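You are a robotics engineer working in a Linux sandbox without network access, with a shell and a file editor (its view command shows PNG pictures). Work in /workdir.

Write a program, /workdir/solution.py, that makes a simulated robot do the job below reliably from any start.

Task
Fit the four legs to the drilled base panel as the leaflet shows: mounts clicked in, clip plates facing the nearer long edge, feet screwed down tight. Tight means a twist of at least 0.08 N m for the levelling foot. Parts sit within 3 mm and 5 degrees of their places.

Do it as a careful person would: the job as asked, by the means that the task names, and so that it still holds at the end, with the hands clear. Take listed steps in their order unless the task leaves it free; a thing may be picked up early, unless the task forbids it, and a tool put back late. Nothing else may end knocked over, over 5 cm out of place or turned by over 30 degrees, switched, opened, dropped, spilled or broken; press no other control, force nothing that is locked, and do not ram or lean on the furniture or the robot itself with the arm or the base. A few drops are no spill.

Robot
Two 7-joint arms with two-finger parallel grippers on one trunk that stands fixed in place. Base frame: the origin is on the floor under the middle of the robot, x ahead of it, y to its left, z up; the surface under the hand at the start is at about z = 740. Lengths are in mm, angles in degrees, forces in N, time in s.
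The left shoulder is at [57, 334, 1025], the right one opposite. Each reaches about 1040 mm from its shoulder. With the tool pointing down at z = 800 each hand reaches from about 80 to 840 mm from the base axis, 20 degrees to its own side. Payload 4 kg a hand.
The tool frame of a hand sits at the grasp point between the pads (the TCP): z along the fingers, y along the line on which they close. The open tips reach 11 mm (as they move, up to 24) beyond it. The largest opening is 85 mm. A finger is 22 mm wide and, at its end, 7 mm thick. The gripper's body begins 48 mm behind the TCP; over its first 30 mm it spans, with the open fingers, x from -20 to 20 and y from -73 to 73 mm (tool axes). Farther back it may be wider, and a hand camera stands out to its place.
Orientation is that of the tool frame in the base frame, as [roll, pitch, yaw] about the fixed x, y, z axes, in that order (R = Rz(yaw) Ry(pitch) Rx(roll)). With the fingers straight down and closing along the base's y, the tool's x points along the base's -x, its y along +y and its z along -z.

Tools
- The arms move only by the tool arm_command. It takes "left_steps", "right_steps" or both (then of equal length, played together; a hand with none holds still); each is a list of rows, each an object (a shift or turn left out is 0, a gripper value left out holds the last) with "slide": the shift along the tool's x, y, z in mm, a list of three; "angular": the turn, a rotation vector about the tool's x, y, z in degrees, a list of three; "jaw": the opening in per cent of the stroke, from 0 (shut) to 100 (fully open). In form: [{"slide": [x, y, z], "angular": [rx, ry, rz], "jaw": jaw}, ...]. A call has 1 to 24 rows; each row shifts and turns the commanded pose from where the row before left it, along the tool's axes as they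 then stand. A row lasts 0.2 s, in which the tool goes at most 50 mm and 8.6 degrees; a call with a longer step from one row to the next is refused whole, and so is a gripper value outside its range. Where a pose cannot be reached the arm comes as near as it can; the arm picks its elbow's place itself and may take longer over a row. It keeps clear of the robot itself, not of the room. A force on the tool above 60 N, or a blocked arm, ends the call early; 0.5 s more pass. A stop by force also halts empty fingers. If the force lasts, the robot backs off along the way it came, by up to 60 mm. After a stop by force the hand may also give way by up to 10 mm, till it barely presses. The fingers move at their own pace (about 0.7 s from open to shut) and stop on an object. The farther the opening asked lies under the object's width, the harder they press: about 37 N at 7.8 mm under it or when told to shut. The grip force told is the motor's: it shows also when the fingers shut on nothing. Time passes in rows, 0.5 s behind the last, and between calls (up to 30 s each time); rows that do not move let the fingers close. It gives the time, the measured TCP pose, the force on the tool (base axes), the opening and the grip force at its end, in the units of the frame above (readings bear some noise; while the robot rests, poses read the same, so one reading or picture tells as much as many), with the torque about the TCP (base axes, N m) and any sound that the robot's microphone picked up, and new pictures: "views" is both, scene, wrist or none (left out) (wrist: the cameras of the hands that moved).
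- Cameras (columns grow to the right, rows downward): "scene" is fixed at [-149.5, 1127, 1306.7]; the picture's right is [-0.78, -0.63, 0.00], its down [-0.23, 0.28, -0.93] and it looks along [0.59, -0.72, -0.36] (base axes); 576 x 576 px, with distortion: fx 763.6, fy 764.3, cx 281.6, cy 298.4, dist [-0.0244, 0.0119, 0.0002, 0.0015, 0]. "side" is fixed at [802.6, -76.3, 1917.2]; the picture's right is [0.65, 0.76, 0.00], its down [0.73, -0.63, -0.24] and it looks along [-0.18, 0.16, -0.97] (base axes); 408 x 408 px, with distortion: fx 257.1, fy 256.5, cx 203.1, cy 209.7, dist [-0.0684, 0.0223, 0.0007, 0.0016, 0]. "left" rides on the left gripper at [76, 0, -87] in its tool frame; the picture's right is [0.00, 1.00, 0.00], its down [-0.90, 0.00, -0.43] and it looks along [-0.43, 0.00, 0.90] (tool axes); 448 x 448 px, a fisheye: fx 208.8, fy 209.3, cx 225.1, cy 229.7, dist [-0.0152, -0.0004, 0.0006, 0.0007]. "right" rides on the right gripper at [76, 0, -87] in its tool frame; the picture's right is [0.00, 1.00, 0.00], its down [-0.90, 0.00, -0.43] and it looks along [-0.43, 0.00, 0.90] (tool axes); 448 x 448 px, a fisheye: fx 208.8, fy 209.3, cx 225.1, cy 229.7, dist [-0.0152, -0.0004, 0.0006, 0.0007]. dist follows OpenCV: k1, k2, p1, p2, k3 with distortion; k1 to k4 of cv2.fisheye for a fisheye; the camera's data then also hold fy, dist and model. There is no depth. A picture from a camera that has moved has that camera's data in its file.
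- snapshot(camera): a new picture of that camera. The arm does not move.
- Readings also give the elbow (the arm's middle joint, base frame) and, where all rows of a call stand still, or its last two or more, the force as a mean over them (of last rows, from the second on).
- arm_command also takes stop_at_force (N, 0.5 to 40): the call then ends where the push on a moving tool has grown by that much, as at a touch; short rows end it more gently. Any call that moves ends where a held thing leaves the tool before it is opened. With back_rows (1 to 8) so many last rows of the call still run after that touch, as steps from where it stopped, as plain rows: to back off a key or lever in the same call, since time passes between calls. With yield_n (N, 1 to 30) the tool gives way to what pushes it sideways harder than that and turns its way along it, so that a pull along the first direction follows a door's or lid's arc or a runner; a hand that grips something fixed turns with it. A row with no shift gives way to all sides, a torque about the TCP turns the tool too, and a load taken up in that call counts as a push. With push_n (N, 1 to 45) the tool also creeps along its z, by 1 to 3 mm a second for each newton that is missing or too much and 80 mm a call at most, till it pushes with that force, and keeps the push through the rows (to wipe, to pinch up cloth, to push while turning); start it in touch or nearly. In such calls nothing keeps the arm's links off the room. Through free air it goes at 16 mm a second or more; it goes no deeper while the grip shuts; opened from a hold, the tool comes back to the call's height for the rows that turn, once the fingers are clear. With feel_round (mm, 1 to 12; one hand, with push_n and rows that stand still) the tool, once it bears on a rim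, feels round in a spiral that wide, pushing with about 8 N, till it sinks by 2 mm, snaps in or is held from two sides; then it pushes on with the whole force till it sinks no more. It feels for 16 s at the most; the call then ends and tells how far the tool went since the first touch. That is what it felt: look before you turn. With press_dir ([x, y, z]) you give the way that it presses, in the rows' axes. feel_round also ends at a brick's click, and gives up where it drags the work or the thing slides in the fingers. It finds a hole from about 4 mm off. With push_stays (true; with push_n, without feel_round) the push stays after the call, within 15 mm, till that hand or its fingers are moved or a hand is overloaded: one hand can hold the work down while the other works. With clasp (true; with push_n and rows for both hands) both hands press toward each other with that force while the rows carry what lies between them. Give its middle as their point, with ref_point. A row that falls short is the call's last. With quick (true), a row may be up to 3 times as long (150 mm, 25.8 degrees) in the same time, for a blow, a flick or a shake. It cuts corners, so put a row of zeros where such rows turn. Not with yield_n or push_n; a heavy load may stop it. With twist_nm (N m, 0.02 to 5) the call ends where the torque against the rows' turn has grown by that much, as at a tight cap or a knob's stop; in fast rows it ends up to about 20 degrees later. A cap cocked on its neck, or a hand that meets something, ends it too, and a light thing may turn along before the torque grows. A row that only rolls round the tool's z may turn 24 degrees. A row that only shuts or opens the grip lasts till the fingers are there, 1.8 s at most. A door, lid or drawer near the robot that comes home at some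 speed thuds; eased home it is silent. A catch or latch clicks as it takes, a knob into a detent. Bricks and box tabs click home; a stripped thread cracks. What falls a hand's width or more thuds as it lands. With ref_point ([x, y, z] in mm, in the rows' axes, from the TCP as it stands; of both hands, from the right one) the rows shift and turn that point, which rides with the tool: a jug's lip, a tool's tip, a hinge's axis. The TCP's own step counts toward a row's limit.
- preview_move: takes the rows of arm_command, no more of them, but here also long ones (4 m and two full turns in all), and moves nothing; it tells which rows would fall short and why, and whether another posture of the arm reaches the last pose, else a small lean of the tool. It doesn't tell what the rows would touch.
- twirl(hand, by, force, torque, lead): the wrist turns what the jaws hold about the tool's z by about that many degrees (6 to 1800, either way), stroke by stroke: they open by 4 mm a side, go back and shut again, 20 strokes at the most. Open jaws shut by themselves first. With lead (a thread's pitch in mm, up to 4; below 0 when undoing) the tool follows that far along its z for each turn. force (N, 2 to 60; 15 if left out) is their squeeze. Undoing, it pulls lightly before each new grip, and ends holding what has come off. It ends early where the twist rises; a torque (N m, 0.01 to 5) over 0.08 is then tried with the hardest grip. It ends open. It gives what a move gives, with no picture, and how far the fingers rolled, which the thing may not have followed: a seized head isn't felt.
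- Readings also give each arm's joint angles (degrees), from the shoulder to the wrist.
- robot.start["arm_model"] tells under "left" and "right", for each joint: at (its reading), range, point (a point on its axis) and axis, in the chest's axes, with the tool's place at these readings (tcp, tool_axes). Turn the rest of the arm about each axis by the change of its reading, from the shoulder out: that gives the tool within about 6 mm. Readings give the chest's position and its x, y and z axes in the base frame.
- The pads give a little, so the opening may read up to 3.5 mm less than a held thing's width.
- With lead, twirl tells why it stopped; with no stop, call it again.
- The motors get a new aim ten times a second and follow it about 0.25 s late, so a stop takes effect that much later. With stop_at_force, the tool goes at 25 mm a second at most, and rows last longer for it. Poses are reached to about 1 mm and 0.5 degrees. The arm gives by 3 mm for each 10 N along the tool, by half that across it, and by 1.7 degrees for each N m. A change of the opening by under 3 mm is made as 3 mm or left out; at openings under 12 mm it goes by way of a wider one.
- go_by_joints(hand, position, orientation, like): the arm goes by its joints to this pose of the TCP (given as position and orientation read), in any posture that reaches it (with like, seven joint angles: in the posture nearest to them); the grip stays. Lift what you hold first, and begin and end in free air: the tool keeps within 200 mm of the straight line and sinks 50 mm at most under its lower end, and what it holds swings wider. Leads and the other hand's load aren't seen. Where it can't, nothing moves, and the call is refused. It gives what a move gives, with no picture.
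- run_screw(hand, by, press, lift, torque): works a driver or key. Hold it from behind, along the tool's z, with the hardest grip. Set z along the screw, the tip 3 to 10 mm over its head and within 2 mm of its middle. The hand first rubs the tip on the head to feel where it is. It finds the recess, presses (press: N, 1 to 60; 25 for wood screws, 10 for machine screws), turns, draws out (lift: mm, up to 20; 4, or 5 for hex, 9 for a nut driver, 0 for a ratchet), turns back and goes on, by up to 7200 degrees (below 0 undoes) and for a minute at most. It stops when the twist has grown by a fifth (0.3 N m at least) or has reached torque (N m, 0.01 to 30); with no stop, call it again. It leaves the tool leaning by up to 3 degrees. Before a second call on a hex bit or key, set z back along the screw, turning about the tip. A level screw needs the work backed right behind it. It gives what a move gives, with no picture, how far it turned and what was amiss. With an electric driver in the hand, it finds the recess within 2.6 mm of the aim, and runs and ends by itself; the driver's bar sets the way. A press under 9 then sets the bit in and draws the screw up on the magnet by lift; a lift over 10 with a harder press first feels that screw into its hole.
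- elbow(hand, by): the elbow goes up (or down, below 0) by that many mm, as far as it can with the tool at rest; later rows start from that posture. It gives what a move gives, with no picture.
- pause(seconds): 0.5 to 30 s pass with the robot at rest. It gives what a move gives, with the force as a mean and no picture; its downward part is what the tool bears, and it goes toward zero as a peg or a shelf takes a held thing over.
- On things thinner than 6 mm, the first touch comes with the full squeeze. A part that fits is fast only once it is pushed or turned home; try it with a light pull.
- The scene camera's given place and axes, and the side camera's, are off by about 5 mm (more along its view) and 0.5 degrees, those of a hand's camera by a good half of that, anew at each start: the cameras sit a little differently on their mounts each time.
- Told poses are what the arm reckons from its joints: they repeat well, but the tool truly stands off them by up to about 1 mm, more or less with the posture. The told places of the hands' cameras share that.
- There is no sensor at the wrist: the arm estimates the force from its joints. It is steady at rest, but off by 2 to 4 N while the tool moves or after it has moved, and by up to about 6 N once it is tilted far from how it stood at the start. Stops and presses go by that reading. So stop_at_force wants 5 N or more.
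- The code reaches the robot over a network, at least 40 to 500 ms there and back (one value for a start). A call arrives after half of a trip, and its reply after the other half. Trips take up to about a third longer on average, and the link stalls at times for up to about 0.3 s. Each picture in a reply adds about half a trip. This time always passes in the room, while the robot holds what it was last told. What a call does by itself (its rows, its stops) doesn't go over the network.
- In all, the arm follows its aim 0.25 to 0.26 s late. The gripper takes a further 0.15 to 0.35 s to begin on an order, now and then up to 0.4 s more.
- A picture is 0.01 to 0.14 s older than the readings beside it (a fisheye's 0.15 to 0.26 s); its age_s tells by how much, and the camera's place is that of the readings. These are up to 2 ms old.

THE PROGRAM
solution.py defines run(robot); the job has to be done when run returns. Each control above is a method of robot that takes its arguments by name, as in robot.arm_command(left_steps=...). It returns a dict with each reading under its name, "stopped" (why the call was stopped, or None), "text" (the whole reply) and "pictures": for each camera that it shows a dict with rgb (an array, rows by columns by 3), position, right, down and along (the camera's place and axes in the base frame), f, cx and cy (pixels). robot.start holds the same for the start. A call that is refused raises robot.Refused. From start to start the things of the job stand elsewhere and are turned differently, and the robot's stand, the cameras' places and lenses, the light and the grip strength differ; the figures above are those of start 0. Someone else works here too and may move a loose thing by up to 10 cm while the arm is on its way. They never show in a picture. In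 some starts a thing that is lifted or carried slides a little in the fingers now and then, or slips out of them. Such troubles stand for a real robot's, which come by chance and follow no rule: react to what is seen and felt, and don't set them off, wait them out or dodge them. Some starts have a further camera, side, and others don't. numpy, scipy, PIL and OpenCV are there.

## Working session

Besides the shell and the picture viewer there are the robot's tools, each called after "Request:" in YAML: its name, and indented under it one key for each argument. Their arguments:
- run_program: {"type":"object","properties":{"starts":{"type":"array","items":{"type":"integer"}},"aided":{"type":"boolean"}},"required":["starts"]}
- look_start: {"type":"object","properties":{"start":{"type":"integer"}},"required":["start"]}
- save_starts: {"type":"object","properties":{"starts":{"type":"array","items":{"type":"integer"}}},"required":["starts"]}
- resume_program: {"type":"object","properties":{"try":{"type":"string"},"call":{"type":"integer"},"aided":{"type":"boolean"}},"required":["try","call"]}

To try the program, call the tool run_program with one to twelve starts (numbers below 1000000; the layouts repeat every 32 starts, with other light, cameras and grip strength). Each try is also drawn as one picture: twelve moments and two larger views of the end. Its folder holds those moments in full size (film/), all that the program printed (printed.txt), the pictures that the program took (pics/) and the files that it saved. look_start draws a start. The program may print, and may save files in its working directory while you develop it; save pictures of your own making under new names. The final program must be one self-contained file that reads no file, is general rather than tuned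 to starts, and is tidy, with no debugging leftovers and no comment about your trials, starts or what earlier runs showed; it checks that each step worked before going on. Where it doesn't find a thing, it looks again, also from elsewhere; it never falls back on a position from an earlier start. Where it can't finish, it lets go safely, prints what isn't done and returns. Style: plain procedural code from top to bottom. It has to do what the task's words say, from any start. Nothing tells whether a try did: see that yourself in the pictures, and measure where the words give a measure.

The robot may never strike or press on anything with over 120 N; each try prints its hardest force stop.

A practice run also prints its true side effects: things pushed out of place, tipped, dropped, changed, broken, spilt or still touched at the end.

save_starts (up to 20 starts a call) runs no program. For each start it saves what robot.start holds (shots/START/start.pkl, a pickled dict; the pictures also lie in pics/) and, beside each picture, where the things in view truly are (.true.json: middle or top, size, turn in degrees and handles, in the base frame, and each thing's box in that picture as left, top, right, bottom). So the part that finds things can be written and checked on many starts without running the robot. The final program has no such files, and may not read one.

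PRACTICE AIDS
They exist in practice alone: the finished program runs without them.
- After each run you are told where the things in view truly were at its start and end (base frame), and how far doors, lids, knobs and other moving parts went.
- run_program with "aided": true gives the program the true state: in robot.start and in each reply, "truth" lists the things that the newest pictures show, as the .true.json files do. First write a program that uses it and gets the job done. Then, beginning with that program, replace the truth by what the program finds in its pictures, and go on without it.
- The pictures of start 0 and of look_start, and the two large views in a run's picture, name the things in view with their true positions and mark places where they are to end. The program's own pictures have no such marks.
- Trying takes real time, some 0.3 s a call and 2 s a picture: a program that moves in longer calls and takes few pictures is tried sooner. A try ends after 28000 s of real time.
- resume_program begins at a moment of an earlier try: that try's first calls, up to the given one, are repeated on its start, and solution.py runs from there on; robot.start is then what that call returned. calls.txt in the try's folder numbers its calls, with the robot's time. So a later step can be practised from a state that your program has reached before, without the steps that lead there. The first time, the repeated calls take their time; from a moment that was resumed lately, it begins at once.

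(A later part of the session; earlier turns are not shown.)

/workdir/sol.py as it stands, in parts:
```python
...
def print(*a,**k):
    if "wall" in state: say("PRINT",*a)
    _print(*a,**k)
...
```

```bash
cd /workdir && cat > st.py <<'E'
# insertion statistics: heights after each push, per part
import sys,re,glob
for f in sorted(glob.glob(f'runs/{sys.argv[1]}*/trace.txt')):
    o=[]; cur=None; opt=''
    for l in open(f):
        w=l.split()
        if len(w)>4 and w[1]=='step':
            if w[2] in sys.argv[2:]: cur=w[2]; o.append('|' if w[5]=='0' else '')
            else: cur=None
        elif not cur or len(w)<2: continue
        elif 'push_n' in l: opt=('F' if 'feel_round' in l else '')+re.search(r"push_n': (\d+)",l).group(1)+('*' if 'snap' in l else '')
        elif w[1]=='at': o.append(opt+':'+re.findall(r'-?\d+\.\d+',l)[3])
        elif w[1]=='PRINT': o.append('!')
        elif 'twirl' in l: o.append('T')
    print(f.split('/')[1][9:],re.sub(' +',' ',' '.join(o))[:420])
E
python st.py 012 mount; python st.py 012 tube; python st.py 012 clip foot
```

```text
0 | 8:-8.1 20:-8.3 32*:-9.2 | 8:-7.9 20:-8.1 32*:-9.1 | 8:-2.0 F12:-8.3 20:-8.7 32:-9.1 45*:-18.0 | 8:-7.8 20:-8.1 32*:-9.0 
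1 | 8:-1.3 F12:-7.8 20:-8.1 32*:-9.4 | ! 8:-7.8 20:-8.0 32*:-9.2 | 8:-7.6 20:-7.8 32:-7.9 45*:-9.9 | 8:-7.9 20*:-9.3 
10 | 8:-8.0 20:-8.1 32:-8.3 45*:-10.4 | ! ! 8:-8.1 20:-8.3 32*:-9.5 | 8:-7.8 20:-8.1 32*:-9.1 | 8:-8.1 20:-8.3 32*:-9.4 
11 | 8:-1.7 F12:-8.0 20:-8.2 32:-8.3 45*:-10.7 | 8:-8.3 20*:-9.2 | 8:-8.0 20:-8.1 32:-8.2 45*:-10.5 | 8:-8.0 20:-8.2 32:-8.4 45*:-11.6 
12 | 8:-1.8 F12:-8.0 20:-8.4 32*:-9.5 | 8:-7.9 20*:-9.2 | 8:-7.8 20:-7.9 32:-8.1 45*:-10.4 | 8:-7.9 20:-8.0 32:-8.2 45*:-8.9 
17 | 8:-8.0 20:-8.1 32:-8.2 45*:-11.3 | 8:-8.0 20:-8.2 32*:-9.2 | 8:-9.2 20:-9.5 32*:-10.2 | 8:-8.0 20:-8.2 32*:-9.2 
19 | 8:-7.7 20:-7.9 32*:-9.2 | 8:-8.1 20:-8.3 32*:-9.2 | 8:-7.6 20:-7.8 32:-8.0 45*:-10.4 | 8:-8.0 20:-8.2 32*:-9.2 
29 | 8:-1.4 F12:-7.5 20:-8.5 32*:-9.3 | ! ! ! 8:4.9 F12:-3.3 8:6.0 F12:-2.4 8:-1.1 F12:-8.5 20:-9.7 32*:-10.3 | ! 8:-8.1 20:-8.2 32*:-9.1 | 8:-8.3 20*:-9.7 
0 | 8:10.4 8:5.5 | 8:17.7 8:10.9 10:10.8 14:10.7 20:10.3 8:2.7 8:2.7 | 8:16.2 8:5.3 | 8:15.1 8:4.6 
1 | 8:21.2 8:9.3 8:9.1 10:8.9 14:8.4 20:4.9 | 8:13.8 8:11.6 10:7.1 | 8:15.2 8:5.0 | 8:21.1 8:9.2 8:9.1 10:8.9 14:8.7 20:8.0 8:4.6 8:4.6 
10 | 8:21.2 8:4.7 8:4.7 | 8:5.1 8:5.1 | 8:10.2 8:4.7 | 8:5.3 8:4.9 
11 | 8:5.4 8:5.4 | 8:7.0 8:5.4 | 8:5.0 8:5.0 | 8:3.6 8:3.6 
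12 | 8:9.4 8:5.3 | 8:5.1 8:5.0 | 8:11.3 8:5.0 | 8:11.2 8:5.2 
17 | 8:5.1 8:5.1 | 8:4.7 8:4.7 | 8:5.5 8:5.5 | 8:5.2 8:5.2 
19 | 8:5.1 8:5.1 | 8:4.9 8:4.9 | 8:5.8 8:5.8 | 8:7.5 8:5.4 
29 | ! 8:22.0 8:4.5 8:4.5 | ! ! ! ! ! ! ! ! ! ! ! ! !
0 | 8:80.2 8:38.8 10:24.9 | 8:80.1 8:42.3 10:25.6 | ! 8:77.3 8:35.6 10:25.3 | ! ! ! ! ! ! ! ! ! ! ! ! !
1 | 8:79.5 8:37.5 10:27.1 14:27.1 20:27.0 ! ! ! ! ! ! ! ! ! ! ! !
10 | 8:74.1 8:25.4 | 8:76.8 8:28.1 10:24.9 | 8:68.4 8:25.4 | 8:68.7 8:27.6 10:27.6 14:27.6 20:27.5 ! ! ! ! ! ! ! ! ! ! ! !
11 | 8:66.0 8:25.4 | 8:63.7 8:25.2 | 8:66.6 8:28.2 10:28.1 14:25.7 | ! ! ! ! ! ! ! ! ! ! ! ! !
12 | 8:74.5 8:27.0 | 8:78.1 8:38.7 10:25.4 | ! ! 8:69.5 8:25.4 | ! ! ! ! ! ! ! ! ! ! ! ! !
17 | 8:64.8 8:25.4 | 8:65.2 8:25.3 | 8:63.9 8:27.1 10:27.1 14:24.6 | ! ! ! ! ! ! ! ! ! ! ! ! !
19 | 8:71.8 8:25.4 | 8:79.0 8:25.6 | 8:67.3 8:25.9 | 8:66.1 8:25.3 | ! 8:87.8 T T | 8:87.8 T T | 8:88.2 T T | 8:88.6 T T !
29 
```

```bash
cd /workdir && ls && wc -l vis.py mot.py job.py dev.py && cat job.py
```

```text
bad.pkl
build.sh
cal0.pkl
cam.py
clipsP.pkl
close.pkl
dev.py
drops.pkl
exp.py
first.pkl
holds.pkl
job.py
lib0.py
mont.py
mot.py
o1.txt
o2.txt
old
ov.py
panels.pkl
picks.pkl
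pics
prep.py
prof
runs
shots
showlog.py
sol.py
solution.py
st.py
start0
survey.pkl
sv12.pkl
t1.py
t10.py
t11.py
t12.py
t13.py
t14.py
t15.py
t16.py
t2.py
t20.py
t21.py
t22.py
t23.py
t24.py
t25.py
t26.py
t27.py
t28.py
t3.py
t30.py
t31.py
t32.py
t33.py
t34.py
t35.py
t36.py
t37.py
t38.py
t39.py
t4.py
t40.py
t41.py
t42.py
t43.py
t44.py
t45.py
t46.py
t47.py
t48.py
t49.py
t5.py
t50.py
t51.py
t52.py
t53.py
t54.py
t55.py
t6.py
t7.py
t8.py
t9.py
tr.sh
v
vis.py
x_drop.py
  519 vis.py
  376 mot.py
  512 job.py
   57 dev.py
 1464 total

# ---------------------------------------------------------------- choosing a grip

ROUND = [(azimuth, 0) for azimuth in range(0, 360, 15)]
# Ways to grip: the width between the pads, the turns (azimuth, roll) of the closing line, the ends of the line
# along which the pads touch, and a cost.
GRIPS = {
    "mount": [(43, ROUND, ((0, 0, 15), (0, 0, 34)), 0),
              (51, [(0, 0), (180, 0)], ((-12, 0, 11), (12, 0, 11)), 6),
              (69, [(90, 0), (270, 0)], ((0, -12, 11), (0, 12, 11)), 6)],
    "tube": [(34, ROUND, ((0, 0, 58), (0, 0, 85)), 0)],
    "clip": [(42.5, [(azimuth, 0) for azimuth in (0, 180, -12, 12, 168, 192)], ((0, 0, 0), (0, 0, 16)), 0),
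             (16, [(0, 90), (0, -90)], ((15, 0, 8), (31, 0, 8)), 6)]
    + [(7.7, [(0, 0), (180, 0)], ((0, y, 0), (0, y, 16)), 12) for y in (-17.4, 17.4)],
    "foot": [(53.5, ROUND, ((0, 0, 16), (0, 0, 29.5)), 0)],
}
TIP_PLACES = np.array([(x, 0, z) for x in np.arange(-10, 10.1, 2) for z in np.arange(-4, 20.1, 0.5)])
# Height of a part's base over the panel where it meets its seat, where it is surely in, and where it is home.
SEATS = {"mount": (0, -3.5, -9), "tube": (25, 21, 5.5), "clip": (90.5, 86, 25), "foot": (90.5, 89.3, 74)}


def grips(kind, T, pitches):
    """Ways to grip the part at T, each with its tool pose in the part's frame, its width and its cost."""
    for width, turns, ends, extra in GRIPS[kind]:
        line = np.linspace(*ends, 15)
        corners = np.array([(x, y * (width / 2 + 14), 0) for x in (-11, 11) for y in (-1, 1)])
        for (azimuth, roll), pitch in product(turns, pitches):
            centre = frame(line.mean(0), turn((0, 0, azimuth)) @ turn((roll, 0, 0)) @ turn((0, pitch, 0)) @ DOWN)
            axes = (T @ centre)[2, :3]
            if axes[2] > -0.49 or abs(axes[1]) > 0.45:
                continue
            body, touch = (apply(np.linalg.inv(centre), points) for points in (wire(kind), line))
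            wider = body[np.abs(np.abs(body[:, 1]) - width / 2 - 12) < 10.5] - TIP_PLACES[:, None]
            tips = apply(T @ centre, corners + TIP_PLACES[:, None])
            free = (~np.any((np.abs(wider[..., 0]) < 13) & (wider[..., 2] < 2), axis=1)
                    & np.all(tips[..., 2] > ground(bench["panel"], tips) + 1.5, axis=1)
                    & (TIP_PLACES[:, 2] - body[:, 2].min() < 45))
            touch = touch - TIP_PLACES[:, None]
            depth = np.clip(np.minimum(11 - np.abs(touch[..., 0]), -touch[..., 2]) / 6, 0, 1).mean(1)
            score = np.where(free, depth - 0.004 * np.abs(TIP_PLACES[:, 0]) - 0.0005 * TIP_PLACES[:, 2], 0)
            if score.max() > 0.25:
                askew = kind in ("mount", "clip") and azimuth % 90 != 0
                yield {"grip": centre @ frame(TIP_PLACES[score.argmax()] - (0, 0, finger_tip(width))), "width": width,
                       "centre": line.mean(0), "cost": extra + 1.5 * askew + 8 * (1 - score.max()) + 20 * abs(axes[1])}


def crowding(solids, T, cloud):
    room = clearance(solids + HAND_BACK, T, cloud)
    return 30 / (room + 2) if room > -0.5 else np.inf


def effort(hand, T, beyond=0):
    """The strain of a tool pose, and more for each time that a pose like it has led to trouble."""
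    alike = sum(np.linalg.norm(T[:3, 3] - p[:3, 3]) < 40 and np.trace(T[:3, :3].T @ p[:3, :3]) > 2.8 for p in state["avoided"])
    return strain(hand, T, beyond) + 4 * alike


def cheapest(plans):
    return min(plans, key=lambda p: p["cost"], default={"cost": np.inf})


def plan(hand, thing, pitches, goals, cost_at):
    """The cheapest way for the hand to take the thing to one of the goals; cost_at(goal, way) prices that end."""
    T, cloud = thing["T"], obstacles([thing])
    ways, best = [], {"cost": np.inf}
    for way in grips(thing["kind"], T, pitches):
        tool = T @ way["grip"]
        cost = way["cost"] + effort(hand, tool)
        if cost < np.inf and headroom(HAND_BACK, tool, cloud[:0], 3) < 0:
            extra, opening = min((crowding(hand_solids(round(opening)), tool, cloud) + 20 / (opening - way["width"]), opening)
                                 for opening in (way["width"] + 10, min(way["width"] + 20, 85)))
            ways.append(dict(way, cost=cost + extra, opening=opening, hand=hand, thing=thing))
    for way in sorted(ways, key=lambda w: w["cost"])[:150]:
        for goal in goals if way["cost"] < best["cost"] else ():
            best = cheapest([best, dict(way, goal=goal, cost=way["cost"] + cost_at(goal, way))])
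    return best


def seat_of(leg, kind):
    return leg["place"] @ upright(0, 0, SEATS[kind][2], {"mount": 90, "clip": leg["facing"]}.get(kind, 0))


def over_seat(kind, goal, height):
    """The pose of a part this far above where it meets its seat."""
    return raised(goal, SEATS[kind][0] - SEATS[kind][2] + height)


def beside_seat(kind, goal, grip):
    """The tool pose from which the camera sees both the part in the hand and, straight below it, its seat."""
    tool = over_seat(kind, goal, 14) @ grip
    return frame(-70 * unit(tool[:3, 0] * (1, 1, 0))) @ tool


def plan_fitting(leg, thing):
    hand, kind = leg["hand"], thing["kind"]
    cloud = obstacles([thing] + [t for t in things if t.get("leg") is leg])
    cloud = cloud[np.linalg.norm(cloud[:, :2] - leg["place"][:2, 3], axis=1) < 230]

    def cost_at(goal, way):
        grip, fingers = way["grip"], hand_solids(round(way["width"] + 12))
        beside = beside_seat(kind, goal, grip)
        cost = effort(hand, over_seat(kind, goal, 4) @ grip, 20 * (kind == "foot")) + strain(hand, beside, 25) / 3
        if cost == np.inf or way["width"] != GRIPS[kind][0][0]:
            return np.inf
        cost += 0.4 * (180 - lean(grip)) + exposure(beside[None, :3, 3]) / 25 + 4 * (kind == "clip" and grip[0, 0] < 0)
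        if kind == "foot":
            return cost
        return cost + crowding(fingers, goal @ grip, cloud) + crowding(fingers + [load_solid(kind, np.linalg.inv(grip))], beside, cloud)
    goals = [seat_of(leg, kind) @ upright(0, 0, 0, yaw) for yaw in range(0, 360, PARTS[kind]["period"])]
    return plan(hand, thing, (0,) if kind == "foot" else (0, -5, 5, -10, 10), goals, cost_at)


def distance(thing, place):
    return np.linalg.norm(middle_of(thing["kind"], thing["T"])[:2] - place[:2])


def free_place(hand, but=()):
    """The place on the middle of the panel that is farthest from other things."""
    cloud, panel = obstacles(but), upright(*optics[hand]["panel"])
    places = [apply(panel, (x, SIDE[hand] * y, 0)) for x in (-30, 30, -75) for y in (20, -30)]
    return max(places, key=lambda p: min(np.linalg.norm(cloud[:, :2] - p[:2], axis=1).min(), 85))


def righted(T, left):
    """The rotation of T turned toward upright by the shortest way, until it leans by this much."""
    axis = np.cross(T[:3, 2], (0, 0, 1)) + 1e-6 * T[:3, 0]
    return turn(unit(axis) * (lean(T) - left)) @ T[:3, :3]


def hang(tool, width):
    """How far over its place a part has to be let go, so that the hand stays off the panel."""
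    return max(headroom(hand_solids(round(width + 12)) + HAND_BACK, tool, np.zeros((0, 3)), -2), 0)


def plan_staging(hand, thing):
    """A way to stand the thing on the middle of the panel, or to turn it there as far upright as the wrist allows."""
    kind, T = thing["kind"], thing["T"]
    place, cloud = free_place(hand, [thing]), obstacles([thing])
    cloud = cloud[np.linalg.norm(cloud[:, :2] - place[:2], axis=1) < 400]
    if lean(T) < 10 and np.linalg.norm(T[:3, 3] - place) < 25:
        return {"cost": np.inf}

    def cost_at(goal, way):
        tool = goal @ way["grip"]
        cost = effort(hand, tool) + (10 + lean(goal) / 4) * (lean(goal) > 1)
        if cost == np.inf:
            return cost
        fall = hang(tool, way["width"])
        return cost + fall * (3 if kind == "tube" else 0.7) + crowding(hand_solids(round(way["width"] + 12)), raised(tool, fall), cloud)
    leans = [0] + [left for left in (20, 40, 68) if left < lean(T) - 30 and kind != "tube"]
    rotations = [righted(T, left) @ turn((0, 0, spin)) for left in leans
                 for spin in range(0, 360, 30 if left and lean(T) > 165 else 360)]
    if lean(T) > 30 and distance(thing, place) > 90:
        rotations.append(T[:3, :3])
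    goals = [resting(kind, turn((0, 0, yaw)) @ rotation, place) for rotation in rotations for yaw in range(0, 360, 30)]
    return plan(hand, thing, range(-55, 56, 5) if lean(T) < 10 else range(-180, 180, 4), goals, cost_at)

# ---------------------------------------------------------------- handling a part

def hover(way):
    """The tool pose over a planned grip, from which the fingers go straight down."""
    tool = way["thing"]["T"] @ way["grip"]
    return raised(tool, max(TABLE + 145 - tool[2, 3], 45))


def look_before_gripping(robot, way):
    """Checks from above that the thing and the way to its goal are as known, and refines the thing's pose."""
    hand, thing = way["hand"], way["thing"]
    kind, cam, others = thing["kind"], look(robot, hand), neighbours(thing["T"][:3, 3], [thing])
    yaws = (0, -22, 22, 45) if kind == "tube" and lean(thing["T"]) < 10 else (0,)
    T, quality = max((fit_part(kind, thing["T"] @ upright(0, 0, 0, yaw), [cam], (5, 5, 0.3, 0.1, 0.1, 5), others)
                      for yaw in yaws), key=lambda fit: fit[1])
    log('shot', hand, 'pick', cam, (kind, thing["T"], T, quality))
    moved = quality < SURE[kind] - 0.22 or np.linalg.norm(middle_of(kind, T) - middle_of(kind, thing["T"])) > 8
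    if moved or has_changed(cam, np.linspace(T[:3, 3], way["goal"][:3, 3], 4)):
        raise Trouble("things are not where they were")
    thing["T"] = T


def pick_up(robot, way):
    """Grips the planned thing, and notes its pose in the tool frame."""
    hand, thing = way["hand"], way["thing"]
    state["tried"] = [thing["T"] @ way["grip"], way["goal"] @ way["grip"]]
    take_over(robot, hand)
    travel(robot, hand, hover(way))
    if not thing.get("leg"):
        look_before_gripping(robot, way)
    kind, T, tool = thing["kind"], thing["T"], thing["T"] @ way["grip"]
    set_jaws(robot, hand, way["opening"])
    move(robot, hand, raised(hover(way), -10))
    move(robot, hand, tool, step=10, stop_at_force=12)
    if np.linalg.norm(tool_pose(hand)[:3, 3] - tool[:3, 3]) > 4:
        raise Trouble("the fingers met something on the way to the " + kind)
    set_jaws(robot, hand, 0)
    things[:] = [t for t in things if t is not thing]
    if abs(state[hand + "_finger_gap"] - way["width"] + 0.5) > 4:
        raise Trouble("the fingers did not close on the " + kind)
    hold = np.linalg.inv(tool_pose(hand)) @ T
    held.update(hand=hand, kind=kind, width=way["width"], centre=way["centre"],
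                hold=frame((0, -apply(hold, way["centre"])[1], 0)) @ hold)


def carry(robot, tool):
    travel(robot, held["hand"], tool, load_solid(held["kind"], held["hold"]))


def measure_hold(cam):
    """Notes the part's pose in the fingers as the hand's camera sees it; tells whether it has slid."""
    kind, tool = held["kind"], cam["tool"]
    T = tool @ held["hold"]
    centre, others = apply(T, held["centre"]), neighbours(T[:3, 3])
    kept, quality = fit_part(kind, T, [cam], (2, 2, 0.5, 1, 1, 8), others)
    slides = [raised(T, -down) for down in (4, 8, 12, 16)] + [frame(x * tool[:3, 0]) @ T for x in (-6, 6)]
    slides += [frame(centre, turn(angle * tool[:3, 1])) @ frame(-centre) @ T for angle in (-10, 10)]
    slid, better = max((fit_part(kind, start, [cam], (2, 2, 4, 5, 5, 8), others) for start in slides), key=lambda fit: fit[1])
    has_slid = better > max(quality + 0.08, 0.5) and np.abs(apply(slid, wire(kind)) - apply(kept, wire(kind))).max() > 3
    log('hold', kind, held["hold"], np.linalg.inv(tool) @ kept, quality, np.linalg.inv(tool) @ slid, better, has_slid)
    if kind == "clip" and quality < SURE[kind]:
        kept = T
    held["hold"] = np.linalg.inv(tool) @ (slid if has_slid else kept)
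    return has_slid


def tool_for(goal):
    """The tool pose that puts the part held at the goal."""
    tool = within_reach(held["hand"], goal @ np.linalg.inv(held["hold"]))
    return frame(goal[:3, 3] - (tool @ held["hold"])[:3, 3]) @ tool


def let_go(robot, hand):
    """Opens the fingers a little if they press on something, draws them straight up and opens them wide."""
    held.clear()
    if state[hand + "_finger_force"] > 5 and gap_of(hand) > 1:
        set_jaws(robot, hand, gap_of(hand) + 12)
    T = tool_pose(hand)
    if T[2, 3] < TABLE + 144:
        move(robot, hand, raised(T, max(TABLE + 150 - T[2, 3], 45)), step=15)
    if gap_of(hand) < 80:
        set_jaws(robot, hand, 85)


def set_down(robot, goal):
    """Puts the part held down gently at the goal."""
    hand, kind = held["hand"], held["kind"]
    fall = hang(tool_for(goal), held["width"])
    carry(robot, raised(tool_for(goal), fall + 14))
    cam = look(robot, hand)
    log('shot', hand, 'stage', cam, (kind, held["hold"]))
    if measure_hold(cam):
        move(robot, hand, raised(tool_for(goal), fall + 14))
    move(robot, hand, raised(tool_for(goal), fall or -3), step=2, stop_at_force=6)
    T = tool_pose(hand) @ held["hold"]
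    things.append({"kind": kind, "T": resting(kind, righted(T, lean(goal)), (*middle_of(kind, T)[:2], bench["panel"][2]))})
    let_go(robot, hand)


def free_hand(robot):
    """Puts down what is still held, on the panel or else straight below, and lifts the hand clear."""
    hand = state["hand"]
    if held:
        T = tool_pose(hand) @ held["hold"]
        try:
            set_down(robot, resting(held["kind"], righted(T, lean(T) * (lean(T) > 20)), free_place(hand)))
        except Trouble:
            if held:
                held.clear()
                move(robot, hand, raised(tool_pose(hand), TABLE - tool_pose(hand)[2, 3]), step=5, stop_at_force=6)
    let_go(robot, hand)


def choose(robot, leg, kind, wanted):
    """A way to take a part of this kind to the leg. A part that is toppled, out of the hand's reach or in the way
    is first stood on the middle of the panel."""
    hand = leg["hand"]
    for _ in range(6):
        loose = sorted((t for t in things if not t.get("leg")), key=lambda t: -SIDE[hand] * t["T"][1, 3])
        at_seat = [t for t in loose if distance(t, leg["place"][:3, 3]) < 62]
        own = [t for t in at_seat or loose if t["kind"] == kind][:wanted]
        direct = cheapest(plan_fitting(leg, t) for t in own if lean(t["T"]) < 10 and len(at_seat) < 2)
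        log('plan', 'direct', direct)
        if direct["cost"] < 55:
            return direct
        way = cheapest(plan_staging(h, t) for t in at_seat or own for h in SIDE)
        if way["cost"] == np.inf:
            if direct["cost"] < np.inf:
                return direct
            around = [t for t in loose if any(0 < distance(t, middle_of(kind, o["T"])) < 120 for o in own)]
            way = cheapest(plan_staging(h, t) for t in around for h in SIDE)
        log('plan', 'staging', way)
        if way["cost"] == np.inf:
            break
        toppled = lean(way["thing"]["T"]) > 10
        pick_up(robot, way)
        set_down(robot, way["goal"])
        if toppled:
            survey(robot, way["hand"])
    raise Trouble("no %s was found that can be gripped" % kind)

# ---------------------------------------------------------------- fitting a part

def locate_seat(leg, kind, cam):
    """Moves the leg's place to where the picture shows what takes this part: holes, socket or tube mouth."""
    place = leg["place"]
    if kind == "mount":
        holes = apply(place, PEGS)
        spots = find_spots(cam, place[:2, 3], (40, 50), place[2, 3], 0.25)[0]
        shifts = [s - h for h in holes for s in spots if np.linalg.norm(s - h) < 7]
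        shift, seen = np.mean(shifts or [np.zeros(3)], 0), len(shifts) >= 3
        log('seat', kind, shift, len(shifts))
    else:
        below = "mount" if kind == "tube" else "tube"
        T, quality = fit_part(below, seat_of(leg, below), [cam], (3, 3, 0.3, 0.05, 0.05, 0.5), outline=below == "mount")
        shift, seen = T[:3, 3] - place[:3, 3], quality > 0.5
        log('seat', kind, shift, quality)
    if not seen:
        raise Trouble("the seat for the %s was not seen" % kind)
    leg["place"] = frame((shift[0], shift[1], 0)) @ place


def nearest_seat(leg, kind):
    """Of the right poses for the part held, the one that it is turned least from."""
    seat = seat_of(leg, kind)
    twist = heading(tool_pose(leg["hand"]) @ held["hold"]) - heading(seat)
    return seat @ upright(0, 0, 0, twist if kind == "foot" else twist - wrap(twist, PARTS[kind]["period"]))


def aim(robot, leg, kind, goal):
    """Brings the part held to just over its seat, by one picture that shows them both."""
    hand = leg["hand"]
    carry(robot, beside_seat(kind, goal, np.linalg.inv(held["hold"])))
    cam = look(robot, hand)
    log('shot', hand, 'aim', cam, (kind, held["hold"], leg["place"]))
    if measure_hold(cam):
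        if kind == "foot" or lean(cam["tool"] @ held["hold"]) > 12:
            raise Trouble("the %s slid in the fingers" % kind)
        carry(robot, beside_seat(kind, goal, np.linalg.inv(held["hold"])))
    locate_seat(leg, kind, cam)
    goal = nearest_seat(leg, kind)
    move(robot, hand, tool_for(over_seat(kind, goal, 14)), step=18)
    move(robot, hand, tool_for(over_seat(kind, goal, 3)), step=5, stop_at_force=8)


def height_of(leg, hold):
    """How high over the panel the base of the part in the hand is."""
    log('height', (tool_pose(leg["hand"]) @ hold), leg["place"])
    return (tool_pose(leg["hand"]) @ hold)[2, 3] - leg["place"][2, 3]


def enter(robot, leg, kind):
    """Lowers the part with a light push, and feels for the way in if it bears on the rim; tells whether it is in."""
    twists = [{"angular": [0, 0, 2 * way]} for way in [1] * 4 + [-1] * 8 + [1] * 4]
    trials = [(8, [{}] * 8, {})] + [(8, twists, {})] * (kind == "tube") + [(12, [{}] * 4, {"feel_round": 3})]
    for force, rows, options in trials:
        press(robot, leg["hand"], force, rows, **options)
        if height_of(leg, held["hold"]) < SEATS[kind][1] or (kind == "mount" and state["clicked"]):
            return True
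    return False


def click_in(robot, leg, hold):
    """Pushes a mount ever harder until it clicks; one that is fully down after repeated tries counts as in."""
    leg["pushes"] += 1
    rocking = [{"angular": [0.4 * a, 0.4 * b, 0]} for a, b in [(1, 0), (0, 1), (-1, 0), (-1, 0), (0, -1), (0, -1), (1, 0), (0, 1)]]
    for force, rows in ((20, [{}] * 8), (32, [{}] * 8), (45, [{}] * 8), (45, rocking * 2)):
        if not state["clicked"]:
            press(robot, leg["hand"], force, rows)
            log('height', (tool_pose(leg["hand"]) @ hold), leg["place"])
    return state["clicked"] or (leg["pushes"] > 2 and height_of(leg, hold) < SEATS["mount"][2] + 2)


def slide_home(robot, leg, kind, hold):
    for force in (8, 10, 14, 20):
        press(robot, leg["hand"], force, [{}] * (24 if kind == "clip" and force == 8 else 10))
        if height_of(leg, hold) < SEATS[kind][2] + 2:
            return True
    return False


def screw_down(robot, hand):
    for _ in range(4):
        reply = note(robot.twirl(hand=hand, by=720, force=20, torque=0.15, lead=4))
        log('play', hand, reply, 'twirl')
        if reply["stopped"]:
            return "twist" in reply["stopped"]
    return False


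def put_in(robot, leg, way):
    """Grips the part, takes it to its seat unless it is there already, and drives it home."""
    hand, kind, in_seat = leg["hand"], way["thing"]["kind"], bool(way["thing"].get("leg"))
    pick_up(robot, way)
    if in_seat:
        goal = nearest_seat(leg, kind)
        T = tool_pose(hand) @ held["hold"]
        move(robot, hand, tool_for(frame(T[:3, 3], goal[:3, :3]) if kind == "clip" else T), step=5, stop_at_force=15)
    else:
        goal, state["clicked"] = way["goal"], False
    for attempt in range(3):
        if attempt or not in_seat:
            aim(robot, leg, kind, goal)
        if enter(robot, leg, kind):
            break
    else:
        raise Trouble("the %s did not go into its seat" % kind)
    hold = held["hold"]
    held.clear()
    if kind == "foot":
        if leg["driven"]:
            note(robot.twirl(hand=hand, by=-360, force=20, lead=-4))
        leg["driven"] = screw_down(robot, hand)
    else:
        leg["driven"] = click_in(robot, leg, hold) if kind == "mount" else slide_home(robot, leg, kind, hold)
    let_go(robot, hand)


def inspect(robot, leg, kind):
    """Looks at the leg from its clip plate's side; gives the pose of the part in its seat, or None if none is there."""
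    hand, seat = leg["hand"], seat_of(leg, kind)
    take_over(robot, hand)
    view = leg["place"] @ upright(0, 0, 160 if kind == "foot" else 134, leg["facing"])
    travel(robot, hand, pointing(view[:3, 3], heading(view) + 180))
    cam = look(robot, hand)
    log('shot', hand, 'check', cam, (kind, seat))
    if kind == "clip":
        yaw, contrast = find_plate(cam, seat)
        log('plate', yaw, contrast)
        return seat @ upright(0, 0, 0, yaw) if contrast > 0.12 else None
    starts = [raised(seat, up) for up in np.linspace(0, SEATS[kind][0] - SEATS[kind][2], 4)]
    others = [(PARTS["mount"]["solids"], seat_of(leg, "mount"))] if kind == "tube" else []
    T, quality = max((fit_part(kind, start, [cam], (2, 2, 5, 1, 1, 2), others) for start in starts), key=lambda fit: fit[1])
    log('seen', kind, np.linalg.inv(seat) @ T, quality)
    log('foot', kind, cam, leg)
    return T if quality > 0.55 and np.linalg.norm(T[:2, 3] - seat[:2, 3]) < 6 and lean(T) < 10 else None


def is_home(leg, kind, T):
    off = np.linalg.inv(seat_of(leg, kind)) @ T
    driven = leg["driven"] or (kind == "mount" and state["clicked"])
    return driven and off[2, 3] < 3.5 and (kind != "clip" or abs(heading(off)) < 2.6)


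def fit_to_leg(robot, leg, kind, wanted):
    """Fits one part, again and again if need be; tells whether a picture has shown it home."""
    leg.update(driven=False, pushes=0)
    state["clicked"] = False
    for attempt in range(12):
        log('step', kind, leg["name"], attempt)
        try:
            thing = None
            if attempt:
                free_hand(robot)
                last, T = state["hand"], inspect(robot, leg, kind)
                things[:] = [t for t in things if not (t.get("leg") is leg and t["kind"] == kind)]
                if T is None:
                    leg["driven"] = False
                    survey(robot, last)
                    if lacking(things):
                        survey(robot, other(last))
                else:
                    thing = {"kind": kind, "T": T, "leg": leg}
                    things[:] = [t for t in things if t.get("leg") or distance(t, T[:3, 3]) > 15] + [thing]
                    if is_home(leg, kind, T):
                        return True
            way = plan_fitting(leg, thing) if thing else choose(robot, leg, kind, wanted)
            if way["cost"] == np.inf:
                raise Trouble("the %s cannot be gripped in its seat" % kind)
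            put_in(robot, leg, way)
        except (Trouble, robot.Refused) as trouble:
            print("%s leg, %s: %s" % (leg["name"], kind, trouble))
            state["avoided"] += state["tried"]
        state["tried"] = []
    return False

# ---------------------------------------------------------------- the job

def assemble(robot, to_do):
    """Works through the leaflet's steps, and strikes each off the list once it is seen done."""
    for attempt in range(3):
        try:
            explore(robot)
            break
        except Trouble as trouble:
            print(trouble)
    else:
        return
    legs = {}
    for name, index in (("near right", 0), ("near left", 1), ("far right", 2), ("far left", 3)):
        hand = name.split()[1]
        legs[name] = {"name": name, "hand": hand, "facing": 180 if index < 2 else 0,
                      "place": leg_places(optics[hand]["panel"])[index]}
    while to_do:
        kind, name = to_do[0]
        wanted = sum(k == kind and legs[n]["hand"] == legs[name]["hand"] for k, n in to_do)
        if not fit_to_leg(robot, legs[name], kind, wanted):
            return
        to_do.pop(0)


def run(robot):
    note(robot.start)
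    log('start', robot)
    names = ["far right", "near right", "far left", "near left"]
    to_do = [(kind, name) for kind, way in (("mount", 1), ("tube", -1), ("clip", 1), ("foot", -1)) for name in names[::way]]
    try:
        assemble(robot, to_do)
        free_hand(robot)
        for hand in SIDE:
            park(robot, hand)
    except (Trouble, robot.Refused) as trouble:
        print(trouble)
    print("Not done: " + ", ".join("%s of the %s leg" % step for step in to_do) if to_do else "All four legs are fitted.")
    log('end')
```

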